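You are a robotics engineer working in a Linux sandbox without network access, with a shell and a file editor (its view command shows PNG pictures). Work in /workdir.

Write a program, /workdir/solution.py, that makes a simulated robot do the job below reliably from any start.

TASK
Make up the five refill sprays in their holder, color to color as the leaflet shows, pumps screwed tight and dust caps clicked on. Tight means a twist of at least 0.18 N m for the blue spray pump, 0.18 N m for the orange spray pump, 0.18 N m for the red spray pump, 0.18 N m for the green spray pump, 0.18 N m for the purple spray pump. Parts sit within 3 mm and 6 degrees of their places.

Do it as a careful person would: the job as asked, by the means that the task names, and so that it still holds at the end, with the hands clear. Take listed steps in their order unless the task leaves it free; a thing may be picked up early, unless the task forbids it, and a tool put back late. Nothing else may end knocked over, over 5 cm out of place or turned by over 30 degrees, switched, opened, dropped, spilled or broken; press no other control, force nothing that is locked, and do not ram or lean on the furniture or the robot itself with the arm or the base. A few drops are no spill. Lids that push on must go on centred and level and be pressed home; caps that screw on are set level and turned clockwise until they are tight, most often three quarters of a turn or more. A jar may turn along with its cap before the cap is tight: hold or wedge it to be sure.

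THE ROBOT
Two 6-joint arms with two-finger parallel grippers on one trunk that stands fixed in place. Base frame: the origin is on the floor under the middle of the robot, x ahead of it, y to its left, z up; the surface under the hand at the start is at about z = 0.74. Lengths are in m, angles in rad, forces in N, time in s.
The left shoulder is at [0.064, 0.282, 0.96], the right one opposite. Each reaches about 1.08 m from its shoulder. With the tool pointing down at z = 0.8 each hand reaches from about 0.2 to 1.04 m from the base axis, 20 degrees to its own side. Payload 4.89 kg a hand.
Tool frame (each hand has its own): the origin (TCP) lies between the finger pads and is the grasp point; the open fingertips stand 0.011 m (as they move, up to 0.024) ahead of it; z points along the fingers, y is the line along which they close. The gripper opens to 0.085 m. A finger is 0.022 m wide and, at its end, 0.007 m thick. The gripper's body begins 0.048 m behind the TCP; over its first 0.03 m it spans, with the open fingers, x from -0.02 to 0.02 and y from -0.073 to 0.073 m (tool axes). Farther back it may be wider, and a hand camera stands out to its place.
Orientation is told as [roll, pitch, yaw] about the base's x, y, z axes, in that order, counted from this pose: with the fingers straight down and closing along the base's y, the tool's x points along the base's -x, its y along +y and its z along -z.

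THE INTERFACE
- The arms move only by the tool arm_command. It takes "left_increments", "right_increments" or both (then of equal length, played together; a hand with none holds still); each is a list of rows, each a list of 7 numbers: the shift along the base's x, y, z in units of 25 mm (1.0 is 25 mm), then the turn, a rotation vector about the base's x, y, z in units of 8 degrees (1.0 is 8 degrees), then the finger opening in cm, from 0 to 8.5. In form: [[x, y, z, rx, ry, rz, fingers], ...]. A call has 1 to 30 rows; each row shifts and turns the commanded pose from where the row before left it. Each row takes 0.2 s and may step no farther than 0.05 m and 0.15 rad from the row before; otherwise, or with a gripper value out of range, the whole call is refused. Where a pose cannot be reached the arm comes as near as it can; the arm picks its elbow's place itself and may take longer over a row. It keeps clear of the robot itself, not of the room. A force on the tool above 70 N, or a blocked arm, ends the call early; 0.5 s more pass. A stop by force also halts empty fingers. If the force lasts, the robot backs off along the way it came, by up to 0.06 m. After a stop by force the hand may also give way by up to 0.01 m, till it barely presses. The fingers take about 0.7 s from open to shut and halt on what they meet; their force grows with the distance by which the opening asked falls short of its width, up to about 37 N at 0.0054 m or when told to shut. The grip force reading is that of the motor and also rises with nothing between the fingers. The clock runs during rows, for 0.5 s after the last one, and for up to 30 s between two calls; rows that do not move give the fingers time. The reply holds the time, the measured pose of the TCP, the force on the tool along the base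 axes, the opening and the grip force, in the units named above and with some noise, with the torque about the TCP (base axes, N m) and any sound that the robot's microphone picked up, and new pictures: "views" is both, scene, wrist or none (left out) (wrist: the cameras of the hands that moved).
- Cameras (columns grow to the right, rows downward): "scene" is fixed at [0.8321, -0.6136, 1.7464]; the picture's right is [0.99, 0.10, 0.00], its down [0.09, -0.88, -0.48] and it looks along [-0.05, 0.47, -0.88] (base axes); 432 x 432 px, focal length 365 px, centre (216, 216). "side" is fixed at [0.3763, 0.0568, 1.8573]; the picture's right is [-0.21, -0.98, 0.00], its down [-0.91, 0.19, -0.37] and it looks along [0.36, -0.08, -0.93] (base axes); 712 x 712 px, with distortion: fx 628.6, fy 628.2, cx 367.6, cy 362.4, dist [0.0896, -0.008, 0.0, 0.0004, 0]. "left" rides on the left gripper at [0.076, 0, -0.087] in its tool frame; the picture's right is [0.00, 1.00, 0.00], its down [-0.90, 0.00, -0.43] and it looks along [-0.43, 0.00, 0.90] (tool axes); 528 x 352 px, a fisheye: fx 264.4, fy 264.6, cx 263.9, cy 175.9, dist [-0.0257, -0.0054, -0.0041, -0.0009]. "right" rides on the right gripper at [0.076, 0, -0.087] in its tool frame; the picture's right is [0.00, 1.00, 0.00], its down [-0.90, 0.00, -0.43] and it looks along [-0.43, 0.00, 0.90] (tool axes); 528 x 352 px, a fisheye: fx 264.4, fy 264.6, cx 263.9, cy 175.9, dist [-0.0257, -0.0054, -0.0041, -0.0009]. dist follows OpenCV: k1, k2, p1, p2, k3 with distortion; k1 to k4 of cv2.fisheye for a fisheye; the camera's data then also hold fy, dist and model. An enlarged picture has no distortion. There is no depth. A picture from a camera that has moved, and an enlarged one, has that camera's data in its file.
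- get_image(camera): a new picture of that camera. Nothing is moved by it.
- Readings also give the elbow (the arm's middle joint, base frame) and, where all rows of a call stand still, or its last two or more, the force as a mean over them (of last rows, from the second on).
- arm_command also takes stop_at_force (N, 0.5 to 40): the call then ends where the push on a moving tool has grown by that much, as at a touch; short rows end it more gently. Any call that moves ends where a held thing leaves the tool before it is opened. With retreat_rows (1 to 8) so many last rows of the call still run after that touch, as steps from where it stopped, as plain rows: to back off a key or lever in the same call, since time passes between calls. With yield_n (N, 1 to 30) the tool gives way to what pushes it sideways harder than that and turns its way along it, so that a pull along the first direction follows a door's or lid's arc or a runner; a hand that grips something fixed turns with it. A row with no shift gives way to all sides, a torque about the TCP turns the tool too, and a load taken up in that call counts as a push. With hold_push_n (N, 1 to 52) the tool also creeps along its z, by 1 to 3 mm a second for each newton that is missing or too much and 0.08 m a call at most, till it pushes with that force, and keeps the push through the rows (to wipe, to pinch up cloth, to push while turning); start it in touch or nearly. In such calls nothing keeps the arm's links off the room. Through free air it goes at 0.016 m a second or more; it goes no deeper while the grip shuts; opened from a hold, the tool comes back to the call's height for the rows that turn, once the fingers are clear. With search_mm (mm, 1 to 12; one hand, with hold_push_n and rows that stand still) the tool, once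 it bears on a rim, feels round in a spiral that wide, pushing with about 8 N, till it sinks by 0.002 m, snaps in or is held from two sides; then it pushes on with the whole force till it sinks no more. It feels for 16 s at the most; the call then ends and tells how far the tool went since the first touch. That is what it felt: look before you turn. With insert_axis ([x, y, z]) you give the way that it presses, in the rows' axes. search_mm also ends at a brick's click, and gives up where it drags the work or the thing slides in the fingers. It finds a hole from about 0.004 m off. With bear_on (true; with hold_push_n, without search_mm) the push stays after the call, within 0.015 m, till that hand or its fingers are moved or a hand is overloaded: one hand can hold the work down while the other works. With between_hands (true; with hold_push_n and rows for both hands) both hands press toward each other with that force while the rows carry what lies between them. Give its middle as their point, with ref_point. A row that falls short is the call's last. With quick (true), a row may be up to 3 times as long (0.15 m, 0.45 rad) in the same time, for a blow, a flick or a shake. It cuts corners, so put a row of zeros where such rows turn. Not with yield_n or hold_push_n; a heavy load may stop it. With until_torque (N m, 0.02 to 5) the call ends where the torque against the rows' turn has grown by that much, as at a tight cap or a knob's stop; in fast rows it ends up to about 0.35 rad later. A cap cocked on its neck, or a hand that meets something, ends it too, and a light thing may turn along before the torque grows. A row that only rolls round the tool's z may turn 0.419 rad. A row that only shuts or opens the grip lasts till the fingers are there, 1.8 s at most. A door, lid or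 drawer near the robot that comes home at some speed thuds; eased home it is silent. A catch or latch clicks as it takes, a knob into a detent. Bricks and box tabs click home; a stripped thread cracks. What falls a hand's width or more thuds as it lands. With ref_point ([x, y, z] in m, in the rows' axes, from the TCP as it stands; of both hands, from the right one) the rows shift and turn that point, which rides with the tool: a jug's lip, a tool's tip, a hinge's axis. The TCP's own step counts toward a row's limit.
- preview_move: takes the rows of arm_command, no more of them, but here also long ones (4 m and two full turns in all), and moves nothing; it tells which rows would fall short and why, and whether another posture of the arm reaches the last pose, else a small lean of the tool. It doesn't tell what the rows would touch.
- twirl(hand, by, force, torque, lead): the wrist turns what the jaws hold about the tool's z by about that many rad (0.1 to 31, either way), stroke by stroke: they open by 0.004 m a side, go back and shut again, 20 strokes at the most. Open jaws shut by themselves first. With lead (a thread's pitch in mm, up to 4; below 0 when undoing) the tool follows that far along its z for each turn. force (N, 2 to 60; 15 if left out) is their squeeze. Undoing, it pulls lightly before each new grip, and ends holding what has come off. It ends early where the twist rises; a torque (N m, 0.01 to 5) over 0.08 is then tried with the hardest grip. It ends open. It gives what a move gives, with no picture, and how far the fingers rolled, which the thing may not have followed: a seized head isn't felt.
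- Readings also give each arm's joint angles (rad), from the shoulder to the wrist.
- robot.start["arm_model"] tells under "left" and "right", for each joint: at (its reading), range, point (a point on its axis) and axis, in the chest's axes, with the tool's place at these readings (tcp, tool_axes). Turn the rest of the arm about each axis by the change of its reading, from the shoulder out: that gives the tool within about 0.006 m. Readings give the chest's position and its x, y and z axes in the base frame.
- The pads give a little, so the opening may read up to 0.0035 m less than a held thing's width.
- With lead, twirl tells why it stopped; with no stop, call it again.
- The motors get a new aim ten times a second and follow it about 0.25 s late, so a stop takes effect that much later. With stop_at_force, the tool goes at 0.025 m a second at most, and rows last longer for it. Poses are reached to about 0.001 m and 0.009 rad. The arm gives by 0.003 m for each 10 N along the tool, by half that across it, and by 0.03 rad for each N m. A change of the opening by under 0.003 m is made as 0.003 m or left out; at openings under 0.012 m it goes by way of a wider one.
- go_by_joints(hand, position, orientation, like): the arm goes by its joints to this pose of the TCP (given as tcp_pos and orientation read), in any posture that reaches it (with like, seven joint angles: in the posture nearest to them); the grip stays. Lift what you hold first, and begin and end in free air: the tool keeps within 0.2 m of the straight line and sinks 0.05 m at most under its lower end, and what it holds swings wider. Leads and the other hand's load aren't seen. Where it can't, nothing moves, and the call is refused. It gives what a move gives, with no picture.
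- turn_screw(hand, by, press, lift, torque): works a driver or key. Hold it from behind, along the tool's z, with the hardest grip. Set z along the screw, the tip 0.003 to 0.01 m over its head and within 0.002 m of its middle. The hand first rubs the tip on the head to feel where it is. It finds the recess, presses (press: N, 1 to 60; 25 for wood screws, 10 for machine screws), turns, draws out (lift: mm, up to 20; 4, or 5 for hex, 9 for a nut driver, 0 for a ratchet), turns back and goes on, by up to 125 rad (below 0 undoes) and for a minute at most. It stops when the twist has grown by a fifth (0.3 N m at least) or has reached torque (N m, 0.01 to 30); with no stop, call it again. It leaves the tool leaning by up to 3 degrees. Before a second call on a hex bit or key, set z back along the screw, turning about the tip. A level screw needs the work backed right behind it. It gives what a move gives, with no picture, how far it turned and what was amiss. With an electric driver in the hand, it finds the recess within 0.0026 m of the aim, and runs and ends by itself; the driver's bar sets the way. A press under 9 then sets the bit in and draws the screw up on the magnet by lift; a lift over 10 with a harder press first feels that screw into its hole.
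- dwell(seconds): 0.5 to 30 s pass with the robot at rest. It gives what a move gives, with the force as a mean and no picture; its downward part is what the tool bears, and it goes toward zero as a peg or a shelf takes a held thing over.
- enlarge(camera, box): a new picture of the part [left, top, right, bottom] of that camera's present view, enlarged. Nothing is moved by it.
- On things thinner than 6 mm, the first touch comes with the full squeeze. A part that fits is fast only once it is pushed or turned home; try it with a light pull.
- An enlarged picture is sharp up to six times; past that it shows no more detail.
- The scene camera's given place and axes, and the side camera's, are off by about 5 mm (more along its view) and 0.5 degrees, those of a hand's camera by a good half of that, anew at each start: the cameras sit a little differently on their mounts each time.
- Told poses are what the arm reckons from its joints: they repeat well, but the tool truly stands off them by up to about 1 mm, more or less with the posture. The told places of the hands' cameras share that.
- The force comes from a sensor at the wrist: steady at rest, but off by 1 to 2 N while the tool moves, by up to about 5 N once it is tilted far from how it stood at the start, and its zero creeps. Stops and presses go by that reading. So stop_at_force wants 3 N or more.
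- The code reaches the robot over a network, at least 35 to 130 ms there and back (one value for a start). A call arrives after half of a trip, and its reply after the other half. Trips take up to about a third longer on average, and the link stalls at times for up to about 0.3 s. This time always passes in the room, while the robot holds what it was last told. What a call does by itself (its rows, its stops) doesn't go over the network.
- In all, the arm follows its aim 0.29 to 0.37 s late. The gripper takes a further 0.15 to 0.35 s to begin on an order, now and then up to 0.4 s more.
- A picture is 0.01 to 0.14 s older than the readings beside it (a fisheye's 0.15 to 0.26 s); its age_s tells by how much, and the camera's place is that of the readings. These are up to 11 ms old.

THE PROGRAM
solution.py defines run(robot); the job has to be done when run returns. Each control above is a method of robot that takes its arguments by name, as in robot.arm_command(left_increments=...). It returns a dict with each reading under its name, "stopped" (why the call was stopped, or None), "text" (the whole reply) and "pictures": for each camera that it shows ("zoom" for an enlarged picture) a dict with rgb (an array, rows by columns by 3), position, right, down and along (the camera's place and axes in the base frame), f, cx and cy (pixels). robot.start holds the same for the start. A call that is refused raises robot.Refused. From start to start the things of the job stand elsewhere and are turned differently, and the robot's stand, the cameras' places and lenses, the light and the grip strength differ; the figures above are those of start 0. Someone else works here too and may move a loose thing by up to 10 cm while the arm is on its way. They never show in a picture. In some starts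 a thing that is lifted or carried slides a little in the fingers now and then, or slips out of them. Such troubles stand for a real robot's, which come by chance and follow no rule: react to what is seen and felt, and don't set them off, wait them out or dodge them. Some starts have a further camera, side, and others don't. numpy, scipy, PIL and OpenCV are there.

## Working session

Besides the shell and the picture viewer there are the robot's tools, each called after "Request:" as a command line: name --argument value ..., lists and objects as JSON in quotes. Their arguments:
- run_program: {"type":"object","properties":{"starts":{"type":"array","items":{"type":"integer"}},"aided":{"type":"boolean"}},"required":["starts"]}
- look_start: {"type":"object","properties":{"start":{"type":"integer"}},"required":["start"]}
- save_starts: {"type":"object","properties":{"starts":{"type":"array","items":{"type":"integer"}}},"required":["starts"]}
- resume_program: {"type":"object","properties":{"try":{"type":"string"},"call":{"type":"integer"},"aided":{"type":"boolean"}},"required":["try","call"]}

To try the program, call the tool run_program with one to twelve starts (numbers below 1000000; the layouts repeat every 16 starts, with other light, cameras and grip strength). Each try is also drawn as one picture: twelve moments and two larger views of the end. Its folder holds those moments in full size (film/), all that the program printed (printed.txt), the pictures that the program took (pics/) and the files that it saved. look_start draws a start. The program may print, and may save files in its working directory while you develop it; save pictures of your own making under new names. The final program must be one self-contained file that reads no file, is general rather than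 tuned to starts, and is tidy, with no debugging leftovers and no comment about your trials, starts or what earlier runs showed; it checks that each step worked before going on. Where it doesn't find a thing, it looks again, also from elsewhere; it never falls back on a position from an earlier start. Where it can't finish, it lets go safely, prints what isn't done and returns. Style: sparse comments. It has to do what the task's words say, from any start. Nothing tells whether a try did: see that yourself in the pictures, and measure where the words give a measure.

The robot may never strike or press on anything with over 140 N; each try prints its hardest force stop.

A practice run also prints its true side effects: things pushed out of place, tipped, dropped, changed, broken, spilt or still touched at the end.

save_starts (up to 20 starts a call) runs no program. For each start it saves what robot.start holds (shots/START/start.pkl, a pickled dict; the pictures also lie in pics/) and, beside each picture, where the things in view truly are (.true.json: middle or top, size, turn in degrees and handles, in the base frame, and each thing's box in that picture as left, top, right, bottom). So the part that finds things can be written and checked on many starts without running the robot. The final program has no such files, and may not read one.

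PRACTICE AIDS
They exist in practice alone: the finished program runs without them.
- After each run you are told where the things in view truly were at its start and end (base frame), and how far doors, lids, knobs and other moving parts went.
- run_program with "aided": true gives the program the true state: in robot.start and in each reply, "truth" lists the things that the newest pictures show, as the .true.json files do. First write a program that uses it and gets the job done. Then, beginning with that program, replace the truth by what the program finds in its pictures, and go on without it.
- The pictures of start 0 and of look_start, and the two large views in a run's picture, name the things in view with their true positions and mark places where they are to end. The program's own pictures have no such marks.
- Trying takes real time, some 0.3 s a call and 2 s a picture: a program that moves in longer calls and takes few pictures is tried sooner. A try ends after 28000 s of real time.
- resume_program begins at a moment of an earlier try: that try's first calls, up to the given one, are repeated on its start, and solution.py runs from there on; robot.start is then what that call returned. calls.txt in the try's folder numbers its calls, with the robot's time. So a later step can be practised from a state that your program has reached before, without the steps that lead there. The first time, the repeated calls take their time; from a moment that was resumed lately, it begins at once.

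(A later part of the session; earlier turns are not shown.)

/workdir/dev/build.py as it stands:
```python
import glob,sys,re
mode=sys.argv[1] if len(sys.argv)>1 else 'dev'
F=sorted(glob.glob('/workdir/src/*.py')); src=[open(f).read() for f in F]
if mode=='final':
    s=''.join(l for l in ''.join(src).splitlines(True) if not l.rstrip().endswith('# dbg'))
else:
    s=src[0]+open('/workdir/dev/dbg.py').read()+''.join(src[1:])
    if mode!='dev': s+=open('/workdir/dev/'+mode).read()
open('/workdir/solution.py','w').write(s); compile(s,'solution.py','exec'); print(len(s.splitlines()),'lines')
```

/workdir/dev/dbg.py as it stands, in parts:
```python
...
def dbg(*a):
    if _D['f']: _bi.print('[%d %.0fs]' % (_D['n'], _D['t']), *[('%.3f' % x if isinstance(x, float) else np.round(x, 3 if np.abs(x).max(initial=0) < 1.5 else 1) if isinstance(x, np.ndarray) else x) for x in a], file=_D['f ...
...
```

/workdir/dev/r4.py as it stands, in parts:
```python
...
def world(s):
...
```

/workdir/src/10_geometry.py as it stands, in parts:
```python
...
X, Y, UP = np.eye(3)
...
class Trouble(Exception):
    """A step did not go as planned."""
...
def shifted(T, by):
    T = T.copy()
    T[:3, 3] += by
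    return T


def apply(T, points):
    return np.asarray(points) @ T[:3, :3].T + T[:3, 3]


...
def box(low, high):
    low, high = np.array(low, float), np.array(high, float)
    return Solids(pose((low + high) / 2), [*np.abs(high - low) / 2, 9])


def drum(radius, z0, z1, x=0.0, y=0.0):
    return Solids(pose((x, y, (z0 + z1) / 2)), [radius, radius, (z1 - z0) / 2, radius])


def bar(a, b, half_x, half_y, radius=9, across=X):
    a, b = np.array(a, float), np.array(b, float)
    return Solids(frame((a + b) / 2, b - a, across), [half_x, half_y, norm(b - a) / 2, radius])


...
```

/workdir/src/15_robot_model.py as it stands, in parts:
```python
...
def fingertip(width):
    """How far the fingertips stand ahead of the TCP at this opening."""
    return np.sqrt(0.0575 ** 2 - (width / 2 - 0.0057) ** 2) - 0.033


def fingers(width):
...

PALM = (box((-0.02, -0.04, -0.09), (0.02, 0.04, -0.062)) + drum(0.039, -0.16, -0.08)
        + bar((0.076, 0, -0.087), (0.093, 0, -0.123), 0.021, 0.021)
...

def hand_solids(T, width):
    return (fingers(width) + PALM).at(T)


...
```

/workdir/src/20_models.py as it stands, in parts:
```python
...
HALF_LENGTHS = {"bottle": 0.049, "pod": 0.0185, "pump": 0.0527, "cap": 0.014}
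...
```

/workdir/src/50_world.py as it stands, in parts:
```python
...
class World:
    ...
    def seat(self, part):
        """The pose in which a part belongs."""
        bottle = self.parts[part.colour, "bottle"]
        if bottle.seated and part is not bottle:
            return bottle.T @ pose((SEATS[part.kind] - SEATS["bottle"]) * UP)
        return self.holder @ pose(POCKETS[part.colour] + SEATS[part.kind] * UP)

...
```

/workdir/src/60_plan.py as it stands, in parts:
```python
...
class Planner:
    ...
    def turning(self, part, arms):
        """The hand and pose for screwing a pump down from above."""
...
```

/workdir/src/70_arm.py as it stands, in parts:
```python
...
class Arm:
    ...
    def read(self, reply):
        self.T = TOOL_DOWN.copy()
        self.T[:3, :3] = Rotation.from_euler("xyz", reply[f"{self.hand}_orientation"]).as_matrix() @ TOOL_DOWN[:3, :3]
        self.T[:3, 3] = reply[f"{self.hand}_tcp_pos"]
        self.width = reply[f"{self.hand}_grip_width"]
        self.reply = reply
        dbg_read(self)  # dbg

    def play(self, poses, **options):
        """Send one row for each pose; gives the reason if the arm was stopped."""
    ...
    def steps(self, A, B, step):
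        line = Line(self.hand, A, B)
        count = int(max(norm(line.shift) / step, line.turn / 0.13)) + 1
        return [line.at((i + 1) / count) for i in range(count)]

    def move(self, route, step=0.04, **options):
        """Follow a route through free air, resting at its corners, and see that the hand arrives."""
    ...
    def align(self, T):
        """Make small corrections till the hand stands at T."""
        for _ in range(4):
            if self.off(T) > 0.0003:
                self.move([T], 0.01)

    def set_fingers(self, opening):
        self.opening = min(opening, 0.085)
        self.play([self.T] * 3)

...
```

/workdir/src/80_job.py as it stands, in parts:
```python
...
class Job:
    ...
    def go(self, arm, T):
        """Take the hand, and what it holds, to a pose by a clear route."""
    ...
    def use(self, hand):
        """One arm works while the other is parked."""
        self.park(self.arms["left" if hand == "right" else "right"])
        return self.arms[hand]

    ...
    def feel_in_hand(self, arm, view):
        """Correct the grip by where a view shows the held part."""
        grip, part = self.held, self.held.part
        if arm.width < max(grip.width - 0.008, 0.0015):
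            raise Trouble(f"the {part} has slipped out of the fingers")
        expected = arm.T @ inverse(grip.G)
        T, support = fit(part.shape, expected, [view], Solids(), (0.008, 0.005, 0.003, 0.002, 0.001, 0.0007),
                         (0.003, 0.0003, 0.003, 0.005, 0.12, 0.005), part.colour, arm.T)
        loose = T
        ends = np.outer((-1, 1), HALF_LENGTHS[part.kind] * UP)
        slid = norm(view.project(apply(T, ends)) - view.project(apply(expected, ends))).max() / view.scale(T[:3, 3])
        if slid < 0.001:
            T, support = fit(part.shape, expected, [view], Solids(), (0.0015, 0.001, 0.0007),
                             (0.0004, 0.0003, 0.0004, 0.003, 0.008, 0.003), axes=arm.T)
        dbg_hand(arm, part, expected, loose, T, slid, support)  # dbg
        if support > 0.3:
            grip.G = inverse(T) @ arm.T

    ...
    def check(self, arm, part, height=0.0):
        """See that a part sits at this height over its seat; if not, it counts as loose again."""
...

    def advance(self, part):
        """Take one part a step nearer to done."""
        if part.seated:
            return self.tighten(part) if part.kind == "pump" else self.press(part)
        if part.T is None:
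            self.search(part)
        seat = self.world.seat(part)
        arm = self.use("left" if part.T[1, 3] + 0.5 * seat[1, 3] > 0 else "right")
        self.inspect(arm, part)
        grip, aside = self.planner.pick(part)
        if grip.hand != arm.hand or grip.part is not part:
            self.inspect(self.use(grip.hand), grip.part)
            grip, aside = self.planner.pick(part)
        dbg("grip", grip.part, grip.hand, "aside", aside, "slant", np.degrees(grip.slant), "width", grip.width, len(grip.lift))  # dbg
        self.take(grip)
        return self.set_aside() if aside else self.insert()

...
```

```bash
cd /workdir && cat src/40_room.py; cat dev/load.py; cat dev/p1.py
```

```text
# ---------------------------------------------------------------- finding the room

def seen_values(views, points, image):
    """What each view's image shows at the points; nan where it does not see them."""
    values = []
    for view in views:
        pixels = view.project(points)
        values.append(np.where(view.inside(pixels) & (sample(view.clear, pixels) > 200),
                               sample(image(view), pixels), np.nan))
    return np.array(values)


def mean_seen(values, axis=0):
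    return np.nansum(values, axis) / (np.isfinite(values).sum(axis) + 0.01)


def balance(camera, views):
    """Take the camera's colour cast from the grey table."""
    points = lattice(np.arange(0.45, 0.7, 0.01), np.arange(-0.45, 0.45, 0.01), TABLE)
    grey = np.array([np.nanmedian(seen_values(views, points, lambda view: view.smooth[..., i].copy()))
                     for i in range(3)])
    camera.gains = 128 / grey
    for view in views:
        view.masks = view.grey = None


def contrast(views, points, across):
    """The mean step in shade across edges at these points; nan where no view sees them."""
    steps = np.abs(seen_values(views, points + across, View.shade) - seen_values(views, points - across, View.shade))
    return np.where(np.isnan(steps).all(0), np.nan, mean_seen(np.minimum(steps, 0.2)))


class Plan:
    """What the views show at one height, as a picture from above."""

    def __init__(self, views, z, image):
        xs, ys = np.arange(0.25, 1.35, 0.003), np.arange(-0.9, 0.9, 0.003)
        self.places = lattice(xs, ys, z)
        self.values = cv2.GaussianBlur(np.float32(mean_seen(seen_values(views, self.places, image)))
                                       .reshape(len(ys), -1), (0, 0), 1.0)

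    def at(self, points):
        return sample(self.values, (points[..., :2] - self.places[0, :2]) / 0.003)


def best_poses(score, places, yaws, count):
    """The best places and turns by a score, no two alike."""
    turns = [pose(turn=yaw * UP) for yaw in np.radians(yaws)]
    scores, found = np.array([score(places, T) for T in turns]), []
    for _ in range(count):
        turn, place = np.unravel_index(scores.argmax(), scores.shape)
        found.append(shifted(turns[turn], places[place]))
        scores[max(turn - 2, 0):turn + 3, norm(places - places[place]) < 0.015] = -np.inf
    return found


def best_fit(kind, guesses, views, colour=None):
    return max((fit(SHAPES[kind], T, views, Solids(), (0.01, 0.007, 0.004, 0.003, 0.002),
                    (0.01, 0.01, 0.0005, 0.0005, 0.0005, 0.05), colour) for T in guesses), key=lambda found: found[1])


def find_holder(views):
    """Look for the row of five coloured labels."""
    plans = {colour: Plan(views, HOLDER_TOP, lambda view: view.mask(colour)) for colour in COLOURS}

    def score(places, T):
        total = 0
        for colour, plan in plans.items():
            spots = LABELS[colour] - LABELS["red"] + np.outer((-0.02, 0.02, -0.034, 0.034), X)
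            share = plan.at(places[:, None] + apply(T, spots)) / 255
            total += np.sqrt(share[:, :2]).sum(1) - share[:, 2:].sum(1)
        return total

    reddest = plans["red"].places[np.argsort(-plans["red"].values.ravel())[:1500]]
    guesses = best_poses(score, reddest, np.arange(0, 360, 1.5), 3)
    return best_fit("holder", [T @ pose(-LABELS["red"]) for T in guesses], views, "any")


def find_trays(views, table):
    """Look for a light rectangle with a rack on each half of the table."""
    shape, plan = SHAPES["tray"], Plan(views, TABLE + 0.008, View.shade)
    rim = rectangle(pose(), 0.139, 0.11, 0.025)
    out = np.cross(rim[:, 1], UP)

    def score(places, T):
        inner, outer = (plan.at(places[:, None] + apply(T, rim[:, 0] + d * out)) for d in (-0.01, 0.008))
        return np.clip(inner - outer, -0.15, 0.15).mean(1)

    found = []
    for side in (1, -1):
        places = lattice(np.arange(table[0, 0] + 0.2, table[1, 0] - 0.12, 0.008),
                         table[:, 1].mean() + side * np.arange(0.12, 0.55, 0.008), TABLE)
        guesses = best_poses(score, places, np.arange(-90, 90, 3), 5)
        T, support = best_fit("tray", [T @ pose(turn=half * UP) for T in guesses for half in (0, np.pi)], views)
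        row = min(SOCKET_ROWS, key=lambda row: plan.at(apply(T, row)).mean())
        found.append((T, join(drum(0.012, 0, z + 0.002, x, y) for x, y, z in row), support))
    return found


def find_leaflet(views, table):
    edges = SHAPES["leaflet"].edges[::2]
    across = 0.005 * np.cross(edges[:, 1], edges[:, 2])

    def score(places, T):
        steps = contrast(views, places[:, None] + apply(T, edges[:, 0]), apply(T, across))
        return np.nansum(steps, 1) / (np.isfinite(steps).sum(1) + 4)

    places = lattice(table[1, 0] - np.arange(0.15, 0.33, 0.008), table[:, 1].mean() + np.arange(-0.2, 0.2, 0.01), TABLE)
    return best_fit("leaflet", best_poses(score, places, np.arange(-15, 16, 3), 8), views)


def find_table(views):
    """The table's near right corner and its far left one."""
    def edge(axis, choices, span):
        points = choices[:, None, None] * axis + span[:, None] * (X + Y - axis) + TABLE * UP
        steps = contrast(views, points, 0.005 * axis)
        steps = np.where(np.isnan(steps), 0.5 * mean_seen(steps, 1)[:, None], steps)
        return choices[(np.percentile(steps, 35, axis=1) + 0.1 * steps.mean(1)).argmax()]

    front = edge(X, np.arange(0.2, 0.55, 0.003), np.arange(-0.45, 0.45, 0.02))
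    right, left = (edge(Y, side * np.arange(0.45, 0.95, 0.003), front + np.arange(0.1, 0.7, 0.02)) for side in (-1, 1))
    ends = np.arange(0.03, 0.33, 0.02)
    back = edge(X, front + np.arange(0.7, 0.9, 0.003), np.concatenate([right + ends, left - ends]))
    return np.array([[front, right], [back, left]])
import glob,sys
sys.path.insert(0,'/workdir/dev')
from u import *
for _f in (lambda F:F[:1]+['/workdir/dev/dbg.py']+F[1:])(sorted(glob.glob('/workdir/src/*.py'))): exec(compile(open(_f).read(),_f,'exec'))
def P4(pr):
    T=np.eye(4); T[:3,3]=pr[0]; T[:3,:3]=pr[1]; return T
def cams(s):
    st=start(s); out={}
    for h in SIDES:
        T=np.eye(4); T[:3,:3]=Rotation.from_euler('xyz',st[h+'_orientation']).as_matrix(); T=T@TOOL_DOWN; T[:3,3]=st[h+'_tcp_pos']
        out[h]=Camera(st['pictures'][h],T)
    return out
def mkview(e,C):
    T=P4(e['pose']); v=View(e,C[e['hand']],fingers(e['w']).grown(.002).at(T)); v.hand=e['hand']; v.tag=e['tag']; v.tool=T; return v
def overlay(view,items,k=1,others=Solids()):
    im=cv2.resize(view.rgb,None,fx=k,fy=k,interpolation=cv2.INTER_CUBIC)
    for shape,T in items:
        idx,px,n=visible_edges(view,shape,T,others)
        for p in px:
            q=(p+.5)*k-.5
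            cv2.circle(im,(int(round(q[0]*8)),int(round(q[1]*8))),8,(255,255,0),-1,cv2.LINE_AA,3)
    return im
def wire(im,view,S,k=1,col=(255,0,255)):
    for T,sz in zip(S.T,S.size):
        if sz[3]<1:
            a=np.linspace(0,2*np.pi,17); ring=np.stack([np.clip(np.cos(a)*sz[3],-sz[0],sz[0]),np.clip(np.sin(a)*sz[3],-sz[1],sz[1]),0*a],1)
        else: ring=np.array([[-1,-1,0],[1,-1,0],[1,1,0],[-1,1,0],[-1,-1,0]])*sz[:3]
        W=[apply(T,ring+s*sz[2]*UP) for s in(-1,1)]
        if min(((w-view.eye)@view.T[:3,2]).min() for w in W)<.01: continue
        A,B=[np.clip(((view.project(w)+.5)*k-.5),-9e3,9e3).round().astype(np.int32) for w in W]
        cv2.polylines(im,[A,B],False,col,1)
        for i in range(0,len(A)-1,max(1,len(A)//4)): cv2.line(im,tuple(map(int,A[i])),tuple(map(int,B[i])),col,1)
    return im

print=_bi.print
def views_of(run):
    out=[]
    with open(glob.glob('/workdir/runs/%s/views.pkl'%run)[0],'rb') as f:
        while True:
            try: e=pickle.load(f)
            except Exception: break
            out.append(e)
    return out
def state_world(d):
    W=World(); W.table=d['table']; W.holder=d['holder']; W.leaflet=d['leaflet']; W.trays=[(a,Solids(b,c)) for a,b,c in d['trays']]
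    for k,T in d['parts'].items():
        p=W.parts[k]; p.T=T; p.seated,p.done,p.failures,p.score=d['flags'][k]
    return W
def state_view(e,d=None):
    d=d or e['state']; C=Camera.__new__(Camera); C.told,C.error,C.gains=d['cams'][e['hand']]
    e['rgb']=cv2.imdecode(np.frombuffer(e['jpg'],np.uint8),1); T=P4(e['pose']); v=View(e,C,fingers(e['w']).grown(.0015).at(T)); v.tool=T; v.tag=e['tag']; v.n=e['n']; return v
from load import *
import time,multiprocessing as mp
PARK={h:shifted(TOOL_DOWN,p) for h,p in (('left',(.38,.45,1.12)),('right',(.38,-.29,1.12)))}
def loadw(s):
    d=pickle.load(open('/workdir/dev/w%d.pkl'%s,'rb')); W=World(); W.table=d['table']; W.holder=d['holder']; W.leaflet=d['leaflet']; W.trays=[(a,Solids(b,c)) for a,b,c in d['trays']]
    for k,T in d['parts'].items():
        if T is not None and T[2,2]>.99: T=frame(T[:3,3],UP,T[:3,0])
        W.parts[k].T=T
    return W
def play(W):
    P=Planner(W,PARK); o=''; t0=time.time()
    for p in W.parts.values():
        if p.T is None: o+='LOST %s; '%p; continue
        for n in range(5):
            t=time.time()
            try: g,staged=P.pick(p)
            except Trouble as e: o+='TROUBLE %s at %s; '%(e,p.T[:3,3].round(3)); p.T=W.seat(p); p.seated=True; break
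            q=g.part; tool=q.T@g.G; sp=P.space(g.hand,[q])
            T=(lambda t:P.aside(g) if t is None else t)(P.staging(g)) if staged else P.fitting(g)
            r=sp.route(g.lift[-1],shifted(T@g.G,(.05 if staged else ENTRIES[q.kind]+.03)*UP),g.width,g.load)
            r0=P.space(g.hand).route(PARK[g.hand],g.start,g.opening)
            if staged or g.slant>.6 and (q.kind!='pump' or g.slant>1.2) or not r or not r0 or time.time()-t>8: 
                o+='%s%s %s b%.0f g%.0f w%.0f room%.1f lift%d%s%s %.0fs; '%('STAGE ' if staged else '',q,g.hand[0],np.degrees(g.slant),np.degrees(tilt(-tool[:3,2])),g.width*1e3,sp.room(tool,g.opening)*1e3,len(g.lift),'' if r else ' NOROUTE','' if r0 else ' NOROUTE0',time.time()-t)
            q.T=T
            if not staged: q.seated=True; break
    return '%.0fs %s'%(time.time()-t0,o)
def one(s): return '%d %s'%(s,play(loadw(s)))
if __name__=='__main__':
    with mp.Pool(2) as P:
        for o in P.imap(one,eval(sys.argv[1])): print(o,flush=True)
```

```bash
cd /workdir && python - <<'E'
import re
p='src/15_robot_model.py'; s=open(p).read()
a=s.index('PALM = ('); b=s.index('def hand_solids')
s=s[:a]+'''PALM = (box((-0.02, -0.026, -0.07), (0.02, 0.026, -0.048)) + box((-0.02, -0.04, -0.1), (0.02, 0.04, -0.062))
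        + drum(0.04, -0.16, -0.088) + box((-0.057, -0.015, -0.125), (-0.03, 0.015, -0.08))
        + bar((0.076, 0, -0.087), (0.091, 0, -0.119), 0.018, 0.018)
        + bar((0.08, 0, -0.115), (0.03, 0, -0.14), 0.008, 0.012))


'''+s[b:]
open(p,'w').write(s)
p='src/80_job.py'; s=open(p).read()
s=s.replace("        loose = T\n","        loose = T  # dbg\n")
s=s.replace('''    def advance(self, part):''','''    def press(self, part):
        """Push a cap home with shut fingers."""
        hand, T = self.planner.turning(part, self.arms)
        arm = self.use(hand)
        T[:3, 3] = apply(self.world.seat(part), (HALF_LENGTHS["cap"] + fingertip(0)) * UP)
        self.go(arm, shifted(T, 0.03 * UP))
        arm.set_fingers(0)
        arm.align(shifted(T, 0.012 * UP))
        arm.play(arm.steps(arm.T, shifted(T, -0.01 * UP), 0.001), stop_at_force=20)
        home = "snap" in str(arm.reply.get("heard")) or (arm.T - T)[2, 3] < 0.001
        dbg("pressed", part, (arm.T - T)[:3, 3] * 1000)  # dbg
        arm.move([shifted(T, 0.05 * UP)], 0.012)
        arm.set_fingers(0.045)
        self.check(arm, part)
        if not home:
            raise Trouble(f"the {part} did not click on")
        part.done = True

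    def advance(self, part):''')
open(p,'w').write(s)
E
python dev/build.py
```

```text
1914 lines
```

Request:
run_program --starts '[1,2,3,4]'

```text
start 1: the program ran to its end; ended at 2205 s after 891 calls; force stops 0; side effects: none; picture: runs/014_start1/film.png
truly, at the start (base frame, m): bottle holder middle [0.742, 0.06, 0.76], turned -90.0 degrees; blue refill bottle middle [0.841, 0.145, 0.789], turned 113.0 degrees; blue refill pod middle [0.694, 0.39, 0.762], turned -90.0 degrees; orange refill bottle middle [0.698, 0.553, 0.789], turned -126.0 degrees; orange refill pod middle [0.559, 0.549, 0.758], turned 0.0 degrees; red refill bottle middle [0.642, -0.328, 0.793], turned 180.0 degrees; red refill pod middle [0.823, 0.37, 0.762], turned -160.0 degrees; green refill bottle middle [0.978, 0.428, 0.789], turned 86.0 degrees; green refill pod middle [0.698, -0.282, 0.762], turned -28.0 degrees; purple refill bottle middle [0.959, -0.212, 0.789], turned 24.0 degrees; purple refill pod middle [0.694, -0.22, 0.762], turned -90.0 degrees; blue spray pump middle [0.559, 0.174, 0.756], turned 106.0 degrees; blue dust cap middle [0.632, 0.444, 0.758], turned 71.0 degrees; orange spray pump middle [0.644, 0.102, 0.756], turned -87.0 degrees; orange dust cap middle [0.531, 0.13, 0.754], turned -83.0 degrees; red spray pump middle [0.774, 0.368, 0.759], turned 119.0 degrees
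truly, at the end (base frame, m): bottle holder middle [0.742, 0.06, 0.76], turned -90.0 degrees; blue refill bottle middle [0.75, 0.196, 0.799], turned 92.0 degrees; blue refill pod middle [0.749, 0.196, 0.838], turned -96.0 degrees; orange refill bottle middle [0.75, 0.128, 0.799], turned -88.0 degrees; orange refill pod middle [0.75, 0.128, 0.838], turned -41.0 degrees; red refill bottle middle [0.75, 0.06, 0.799], turned -90.0 degrees; red refill pod middle [0.75, 0.06, 0.838], turned 177.0 degrees; green refill bottle middle [0.75, -0.008, 0.799], turned 2.0 degrees; green refill pod middle [0.749, -0.007, 0.838], turned -1.0 degrees; purple refill bottle middle [0.751, -0.075, 0.799], turned 90.0 degrees; purple refill pod middle [0.751, -0.075, 0.838], turned -83.0 degrees; blue spray pump middle [0.75, 0.196, 0.829], turned -115.0 degrees; blue dust cap middle [0.75, 0.196, 0.874], turned 42.0 degrees; orange spray pump middle [0.75, 0.128, 0.829], turned -77.0 degrees; orange dust cap middle [0.75, 0.128, 0.874], turned -87.0 degrees; red spray pump middle [0.774, 0.367, 0.759], turned 121.0 degrees
the left arm has no clear route
the left arm has no clear route
the fingers did not close on the red pump as they should
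the fingers did not close on the red pump as they should
the fingers did not close on the red pump as they should
the fingers did not close on the red pump as they should
the fingers did not close on the red pump as they should
the fingers did not close on the red pump as they should
the fingers did not close on the red pump as they should
the purple cap does not sit as it should
the purple cap was not found
the purple cap was not found
the purple cap was not found
the right arm did not arrive: it fell short
the right arm has no clear route
the right arm has no clear route
the right arm has no clear route
Not done: red pump, red cap, purple cap

start 2: the program ran to its end; ended at 2043 s after 763 calls; force stops 0; side effects: none; picture: runs/014_start2/film.png
truly, at the start (base frame, m): bottle holder middle [0.801, 0.0, 0.76], turned -92.0 degrees; blue refill bottle middle [0.874, 0.312, 0.793], turned -65.0 degrees; blue refill pod middle [0.744, 0.34, 0.762], turned -90.0 degrees; orange refill bottle middle [0.876, 0.508, 0.789], turned 63.0 degrees; orange refill pod middle [0.704, 0.348, 0.762], turned 14.0 degrees; red refill bottle middle [0.694, -0.053, 0.789], turned 86.0 degrees; red refill pod middle [0.729, 0.512, 0.758], turned -154.0 degrees; green refill bottle middle [0.607, 0.117, 0.789], turned -173.0 degrees; green refill pod middle [0.744, -0.37, 0.762], turned -90.0 degrees; purple refill bottle middle [0.657, -0.161, 0.789], turned 178.0 degrees; purple refill pod middle [0.744, -0.27, 0.762], turned -90.0 degrees; blue spray pump middle [1.049, 0.282, 0.755], turned 138.0 degrees; blue dust cap middle [0.59, 0.199, 0.754], turned -80.0 degrees; orange spray pump middle [0.684, 0.046, 0.756], turned -69.0 degrees; orange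 dust cap middle [0.6, 0.464, 0.754], turned 77.0 degrees; red spray pump middle [0.81, 0.34, 0.805], turned -90.0 degrees
truly, at the end (base frame, m): bottle holder middle [0.801, 0.0, 0.76], turned -92.0 degrees; blue refill bottle middle [0.813, 0.135, 0.799], turned -92.0 degrees; blue refill pod middle [0.813, 0.135, 0.838], turned -107.0 degrees; orange refill bottle middle [0.811, 0.067, 0.799], turned -2.0 degrees; orange refill pod middle [0.811, 0.066, 0.838], turned -14.0 degrees; red refill bottle middle [0.808, -0.001, 0.799], turned -2.0 degrees; red refill pod middle [0.808, -0.001, 0.838], turned 165.0 degrees; green refill bottle middle [0.806, -0.068, 0.799], turned -92.0 degrees; green refill pod middle [0.806, -0.069, 0.838], turned -68.0 degrees; purple refill bottle middle [0.804, -0.137, 0.799], turned 88.0 degrees; purple refill pod middle [0.804, -0.137, 0.838], turned -77.0 degrees; blue spray pump middle [0.813, 0.135, 0.829], turned 41.0 degrees; blue dust cap middle [0.59, 0.199, 0.754], turned -80.0 degrees; orange spray pump middle [0.811, 0.067, 0.829], turned -175.0 degrees; orange dust cap middle [0.6, 0.464, 0.754], turned 77.0 degrees; red spray pump middle [0.808, -0.001, 0.829], turned -142.0 degrees
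the holder is not where it was
the purple pump does not sit as it should
the purple pump was not found
the purple pump was not found
the purple pump was not found
the right arm did not arrive: it fell short
the right arm has no clear route
the right arm has no clear route
the right arm has no clear route
the right arm has no clear route
the right arm has no clear route
the right arm has no clear route
the right arm has no clear route
the right arm has no clear route
the right arm has no clear route
the right arm has no clear route
the right arm has no clear route
the right arm has no clear route
the right arm has no clear route
the right arm has no clear route
the right arm has no clear route
the right arm has no clear route
the right arm has no clear route
the right arm has no clear route
the right arm has no clear route
the right arm has no clear route
the right arm has no clear route
the right arm has no clear route
the right arm has no clear route
the right arm has no clear route
the right arm has no clear route
the right arm has no clear route
the right arm has no clear route
the right arm has no clear route
the right arm has no clear route
the right arm has no clear route
the right arm has no clear route
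Not done: purple pump, blue cap, orange cap, red cap, green cap, purple cap

start 3: the program ran to its end; ended at 133 s after 65 calls; force stops 0; side effects: none; picture: runs/014_start3/film.png
truly, at the start (base frame, m): bottle holder middle [0.787, -0.045, 0.76], turned -90.0 degrees; blue refill bottle middle [0.872, 0.304, 0.793], turned -142.0 degrees; blue refill pod middle [0.744, 0.29, 0.762], turned -90.0 degrees; orange refill bottle middle [0.886, 0.146, 0.789], turned 8.0 degrees; orange refill pod middle [0.915, 0.029, 0.758], turned 140.0 degrees; red refill bottle middle [0.987, -0.345, 0.789], turned -30.0 degrees; red refill pod middle [0.596, 0.449, 0.758], turned -156.0 degrees; green refill bottle middle [1.004, 0.333, 0.789], turned -11.0 degrees; green refill pod middle [0.744, -0.42, 0.762], turned -90.0 degrees; purple refill bottle middle [0.887, -0.197, 0.789], turned 106.0 degrees; purple refill pod middle [0.744, -0.32, 0.762], turned -90.0 degrees; blue spray pump middle [0.732, 0.226, 0.76], turned 117.0 degrees; blue dust cap middle [0.872, 0.081, 0.754], turned 164.0 degrees; orange spray pump middle [0.628, 0.082, 0.756], turned 99.0 degrees; orange dust cap middle [0.606, 0.172, 0.754], turned 132.0 degrees; red spray pump middle [0.81, 0.29, 0.805], turned -90.0 degrees
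truly, at the end (base frame, m): bottle holder middle [0.787, -0.045, 0.76], turned -90.0 degrees; blue refill bottle middle [0.794, 0.09, 0.799], turned -179.0 degrees; blue refill pod middle [0.744, 0.29, 0.762], turned -90.0 degrees; orange refill bottle middle [0.886, 0.146, 0.789], turned 8.0 degrees; orange refill pod middle [0.915, 0.029, 0.758], turned 140.0 degrees; red refill bottle middle [0.987, -0.345, 0.789], turned -30.0 degrees; red refill pod middle [0.596, 0.449, 0.758], turned -156.0 degrees; green refill bottle middle [1.004, 0.333, 0.789], turned -11.0 degrees; green refill pod middle [0.744, -0.42, 0.762], turned -90.0 degrees; purple refill bottle middle [0.887, -0.197, 0.789], turned 106.0 degrees; purple refill pod middle [0.744, -0.32, 0.762], turned -90.0 degrees; blue spray pump middle [0.732, 0.226, 0.76], turned 117.0 degrees; blue dust cap middle [0.872, 0.081, 0.754], turned 164.0 degrees; orange spray pump middle [0.628, 0.082, 0.756], turned 99.0 degrees; orange dust cap middle [0.606, 0.172, 0.754], turned 132.0 degrees; red spray pump middle [0.81, 0.29, 0.805], turned -90.0 degrees
the left arm has no clear route
the left arm has no clear route
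the left arm has no clear route
the left arm has no clear route
the left arm has no clear route
the left arm has no clear route
the left arm has no clear route
the left arm has no clear route
the left arm has no clear route
the left arm has no clear route
the left arm has no clear route
the left arm has no clear route
the left arm has no clear route
the left arm has no clear route
the left arm has no clear route
the left arm has no clear route
the left arm has no clear route
the left arm has no clear route
the left arm has no clear route
the left arm has no clear route
the left arm has no clear route
the left arm has no clear route
the left arm has no clear route
the left arm has no clear route
the left arm has no clear route
the left arm has no clear route
the left arm has no clear route
the left arm has no clear route
the left arm has no clear route
the left arm has no clear route
the left arm has no clear route
the left arm has no clear route
the left arm has no clear route
the left arm has no clear route
the left arm has no clear route
the left arm has no clear route
Not done: orange bottle, red bottle, green bottle, purple bottle, blue pod, orange pod, red pod, green pod, purple pod, blue pump, orange pump, red pump, green pump, purple pump, blue cap, orange cap, red cap, green cap, purple cap

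start 4: the program ran to its end; ended at 244 s after 128 calls; force stops 0; side effects: none; picture: runs/014_start4/film.png
truly, at the start (base frame, m): bottle holder middle [0.742, -0.09, 0.76], turned -90.0 degrees; blue refill bottle middle [1.012, 0.225, 0.789], turned -70.0 degrees; blue refill pod middle [0.694, 0.24, 0.762], turned -90.0 degrees; orange refill bottle middle [0.828, 0.296, 0.793], turned -137.0 degrees; orange refill pod middle [0.842, -0.017, 0.758], turned 46.0 degrees; red refill bottle middle [0.711, -0.562, 0.789], turned 175.0 degrees; red refill pod middle [0.71, 0.41, 0.758], turned 180.0 degrees; green refill bottle middle [0.511, 0.051, 0.789], turned 132.0 degrees; green refill pod middle [0.711, -0.478, 0.762], turned -89.0 degrees; purple refill bottle middle [0.569, -0.231, 0.789], turned 28.0 degrees; purple refill pod middle [0.734, -0.439, 0.762], turned 4.0 degrees; blue spray pump middle [0.656, 0.373, 0.755], turned 122.0 degrees; blue dust cap middle [0.841, 0.069, 0.754], turned 129.0 degrees; orange spray pump middle [0.76, 0.138, 0.805], turned -134.0 degrees; orange dust cap middle [0.765, 0.405, 0.754], turned -152.0 degrees; red spray pump middle [0.787, 0.231, 0.76], turned -88.0 degrees
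truly, at the end (base frame, m): bottle holder middle [0.742, -0.09, 0.76], turned -90.0 degrees; blue refill bottle middle [0.751, 0.046, 0.799], turned -90.0 degrees; blue refill pod middle [0.694, 0.24, 0.762], turned -90.0 degrees; orange refill bottle middle [0.751, -0.023, 0.799], turned -90.0 degrees; orange refill pod middle [0.842, -0.017, 0.758], turned 46.0 degrees; red refill bottle middle [0.75, -0.09, 0.799], turned -90.0 degrees; red refill pod middle [0.71, 0.41, 0.758], turned 180.0 degrees; green refill bottle middle [0.511, 0.051, 0.789], turned 131.0 degrees; green refill pod middle [0.711, -0.478, 0.762], turned -89.0 degrees; purple refill bottle middle [0.569, -0.231, 0.789], turned 28.0 degrees; purple refill pod middle [0.734, -0.439, 0.762], turned 4.0 degrees; blue spray pump middle [0.656, 0.373, 0.755], turned 122.0 degrees; blue dust cap middle [0.841, 0.069, 0.754], turned 129.0 degrees; orange spray pump middle [0.76, 0.138, 0.805], turned -134.0 degrees; orange dust cap middle [0.765, 0.405, 0.754], turned -152.0 degrees; red spray pump middle [0.784, 0.23, 0.759], turned -170.0 degrees
the left arm did not arrive: stopped in row 7 (left hand): the held thing left the tool; the commanded pose is now the measured one
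the green bottle has slipped out of the fingers
the green bottle has slipped out of the fingers
Not done: green bottle, purple bottle, blue pod, orange pod, red pod, green pod, purple pod, blue pump, orange pump, red pump, green pump, purple pump, blue cap, orange cap, red cap, green cap, purple cap
```

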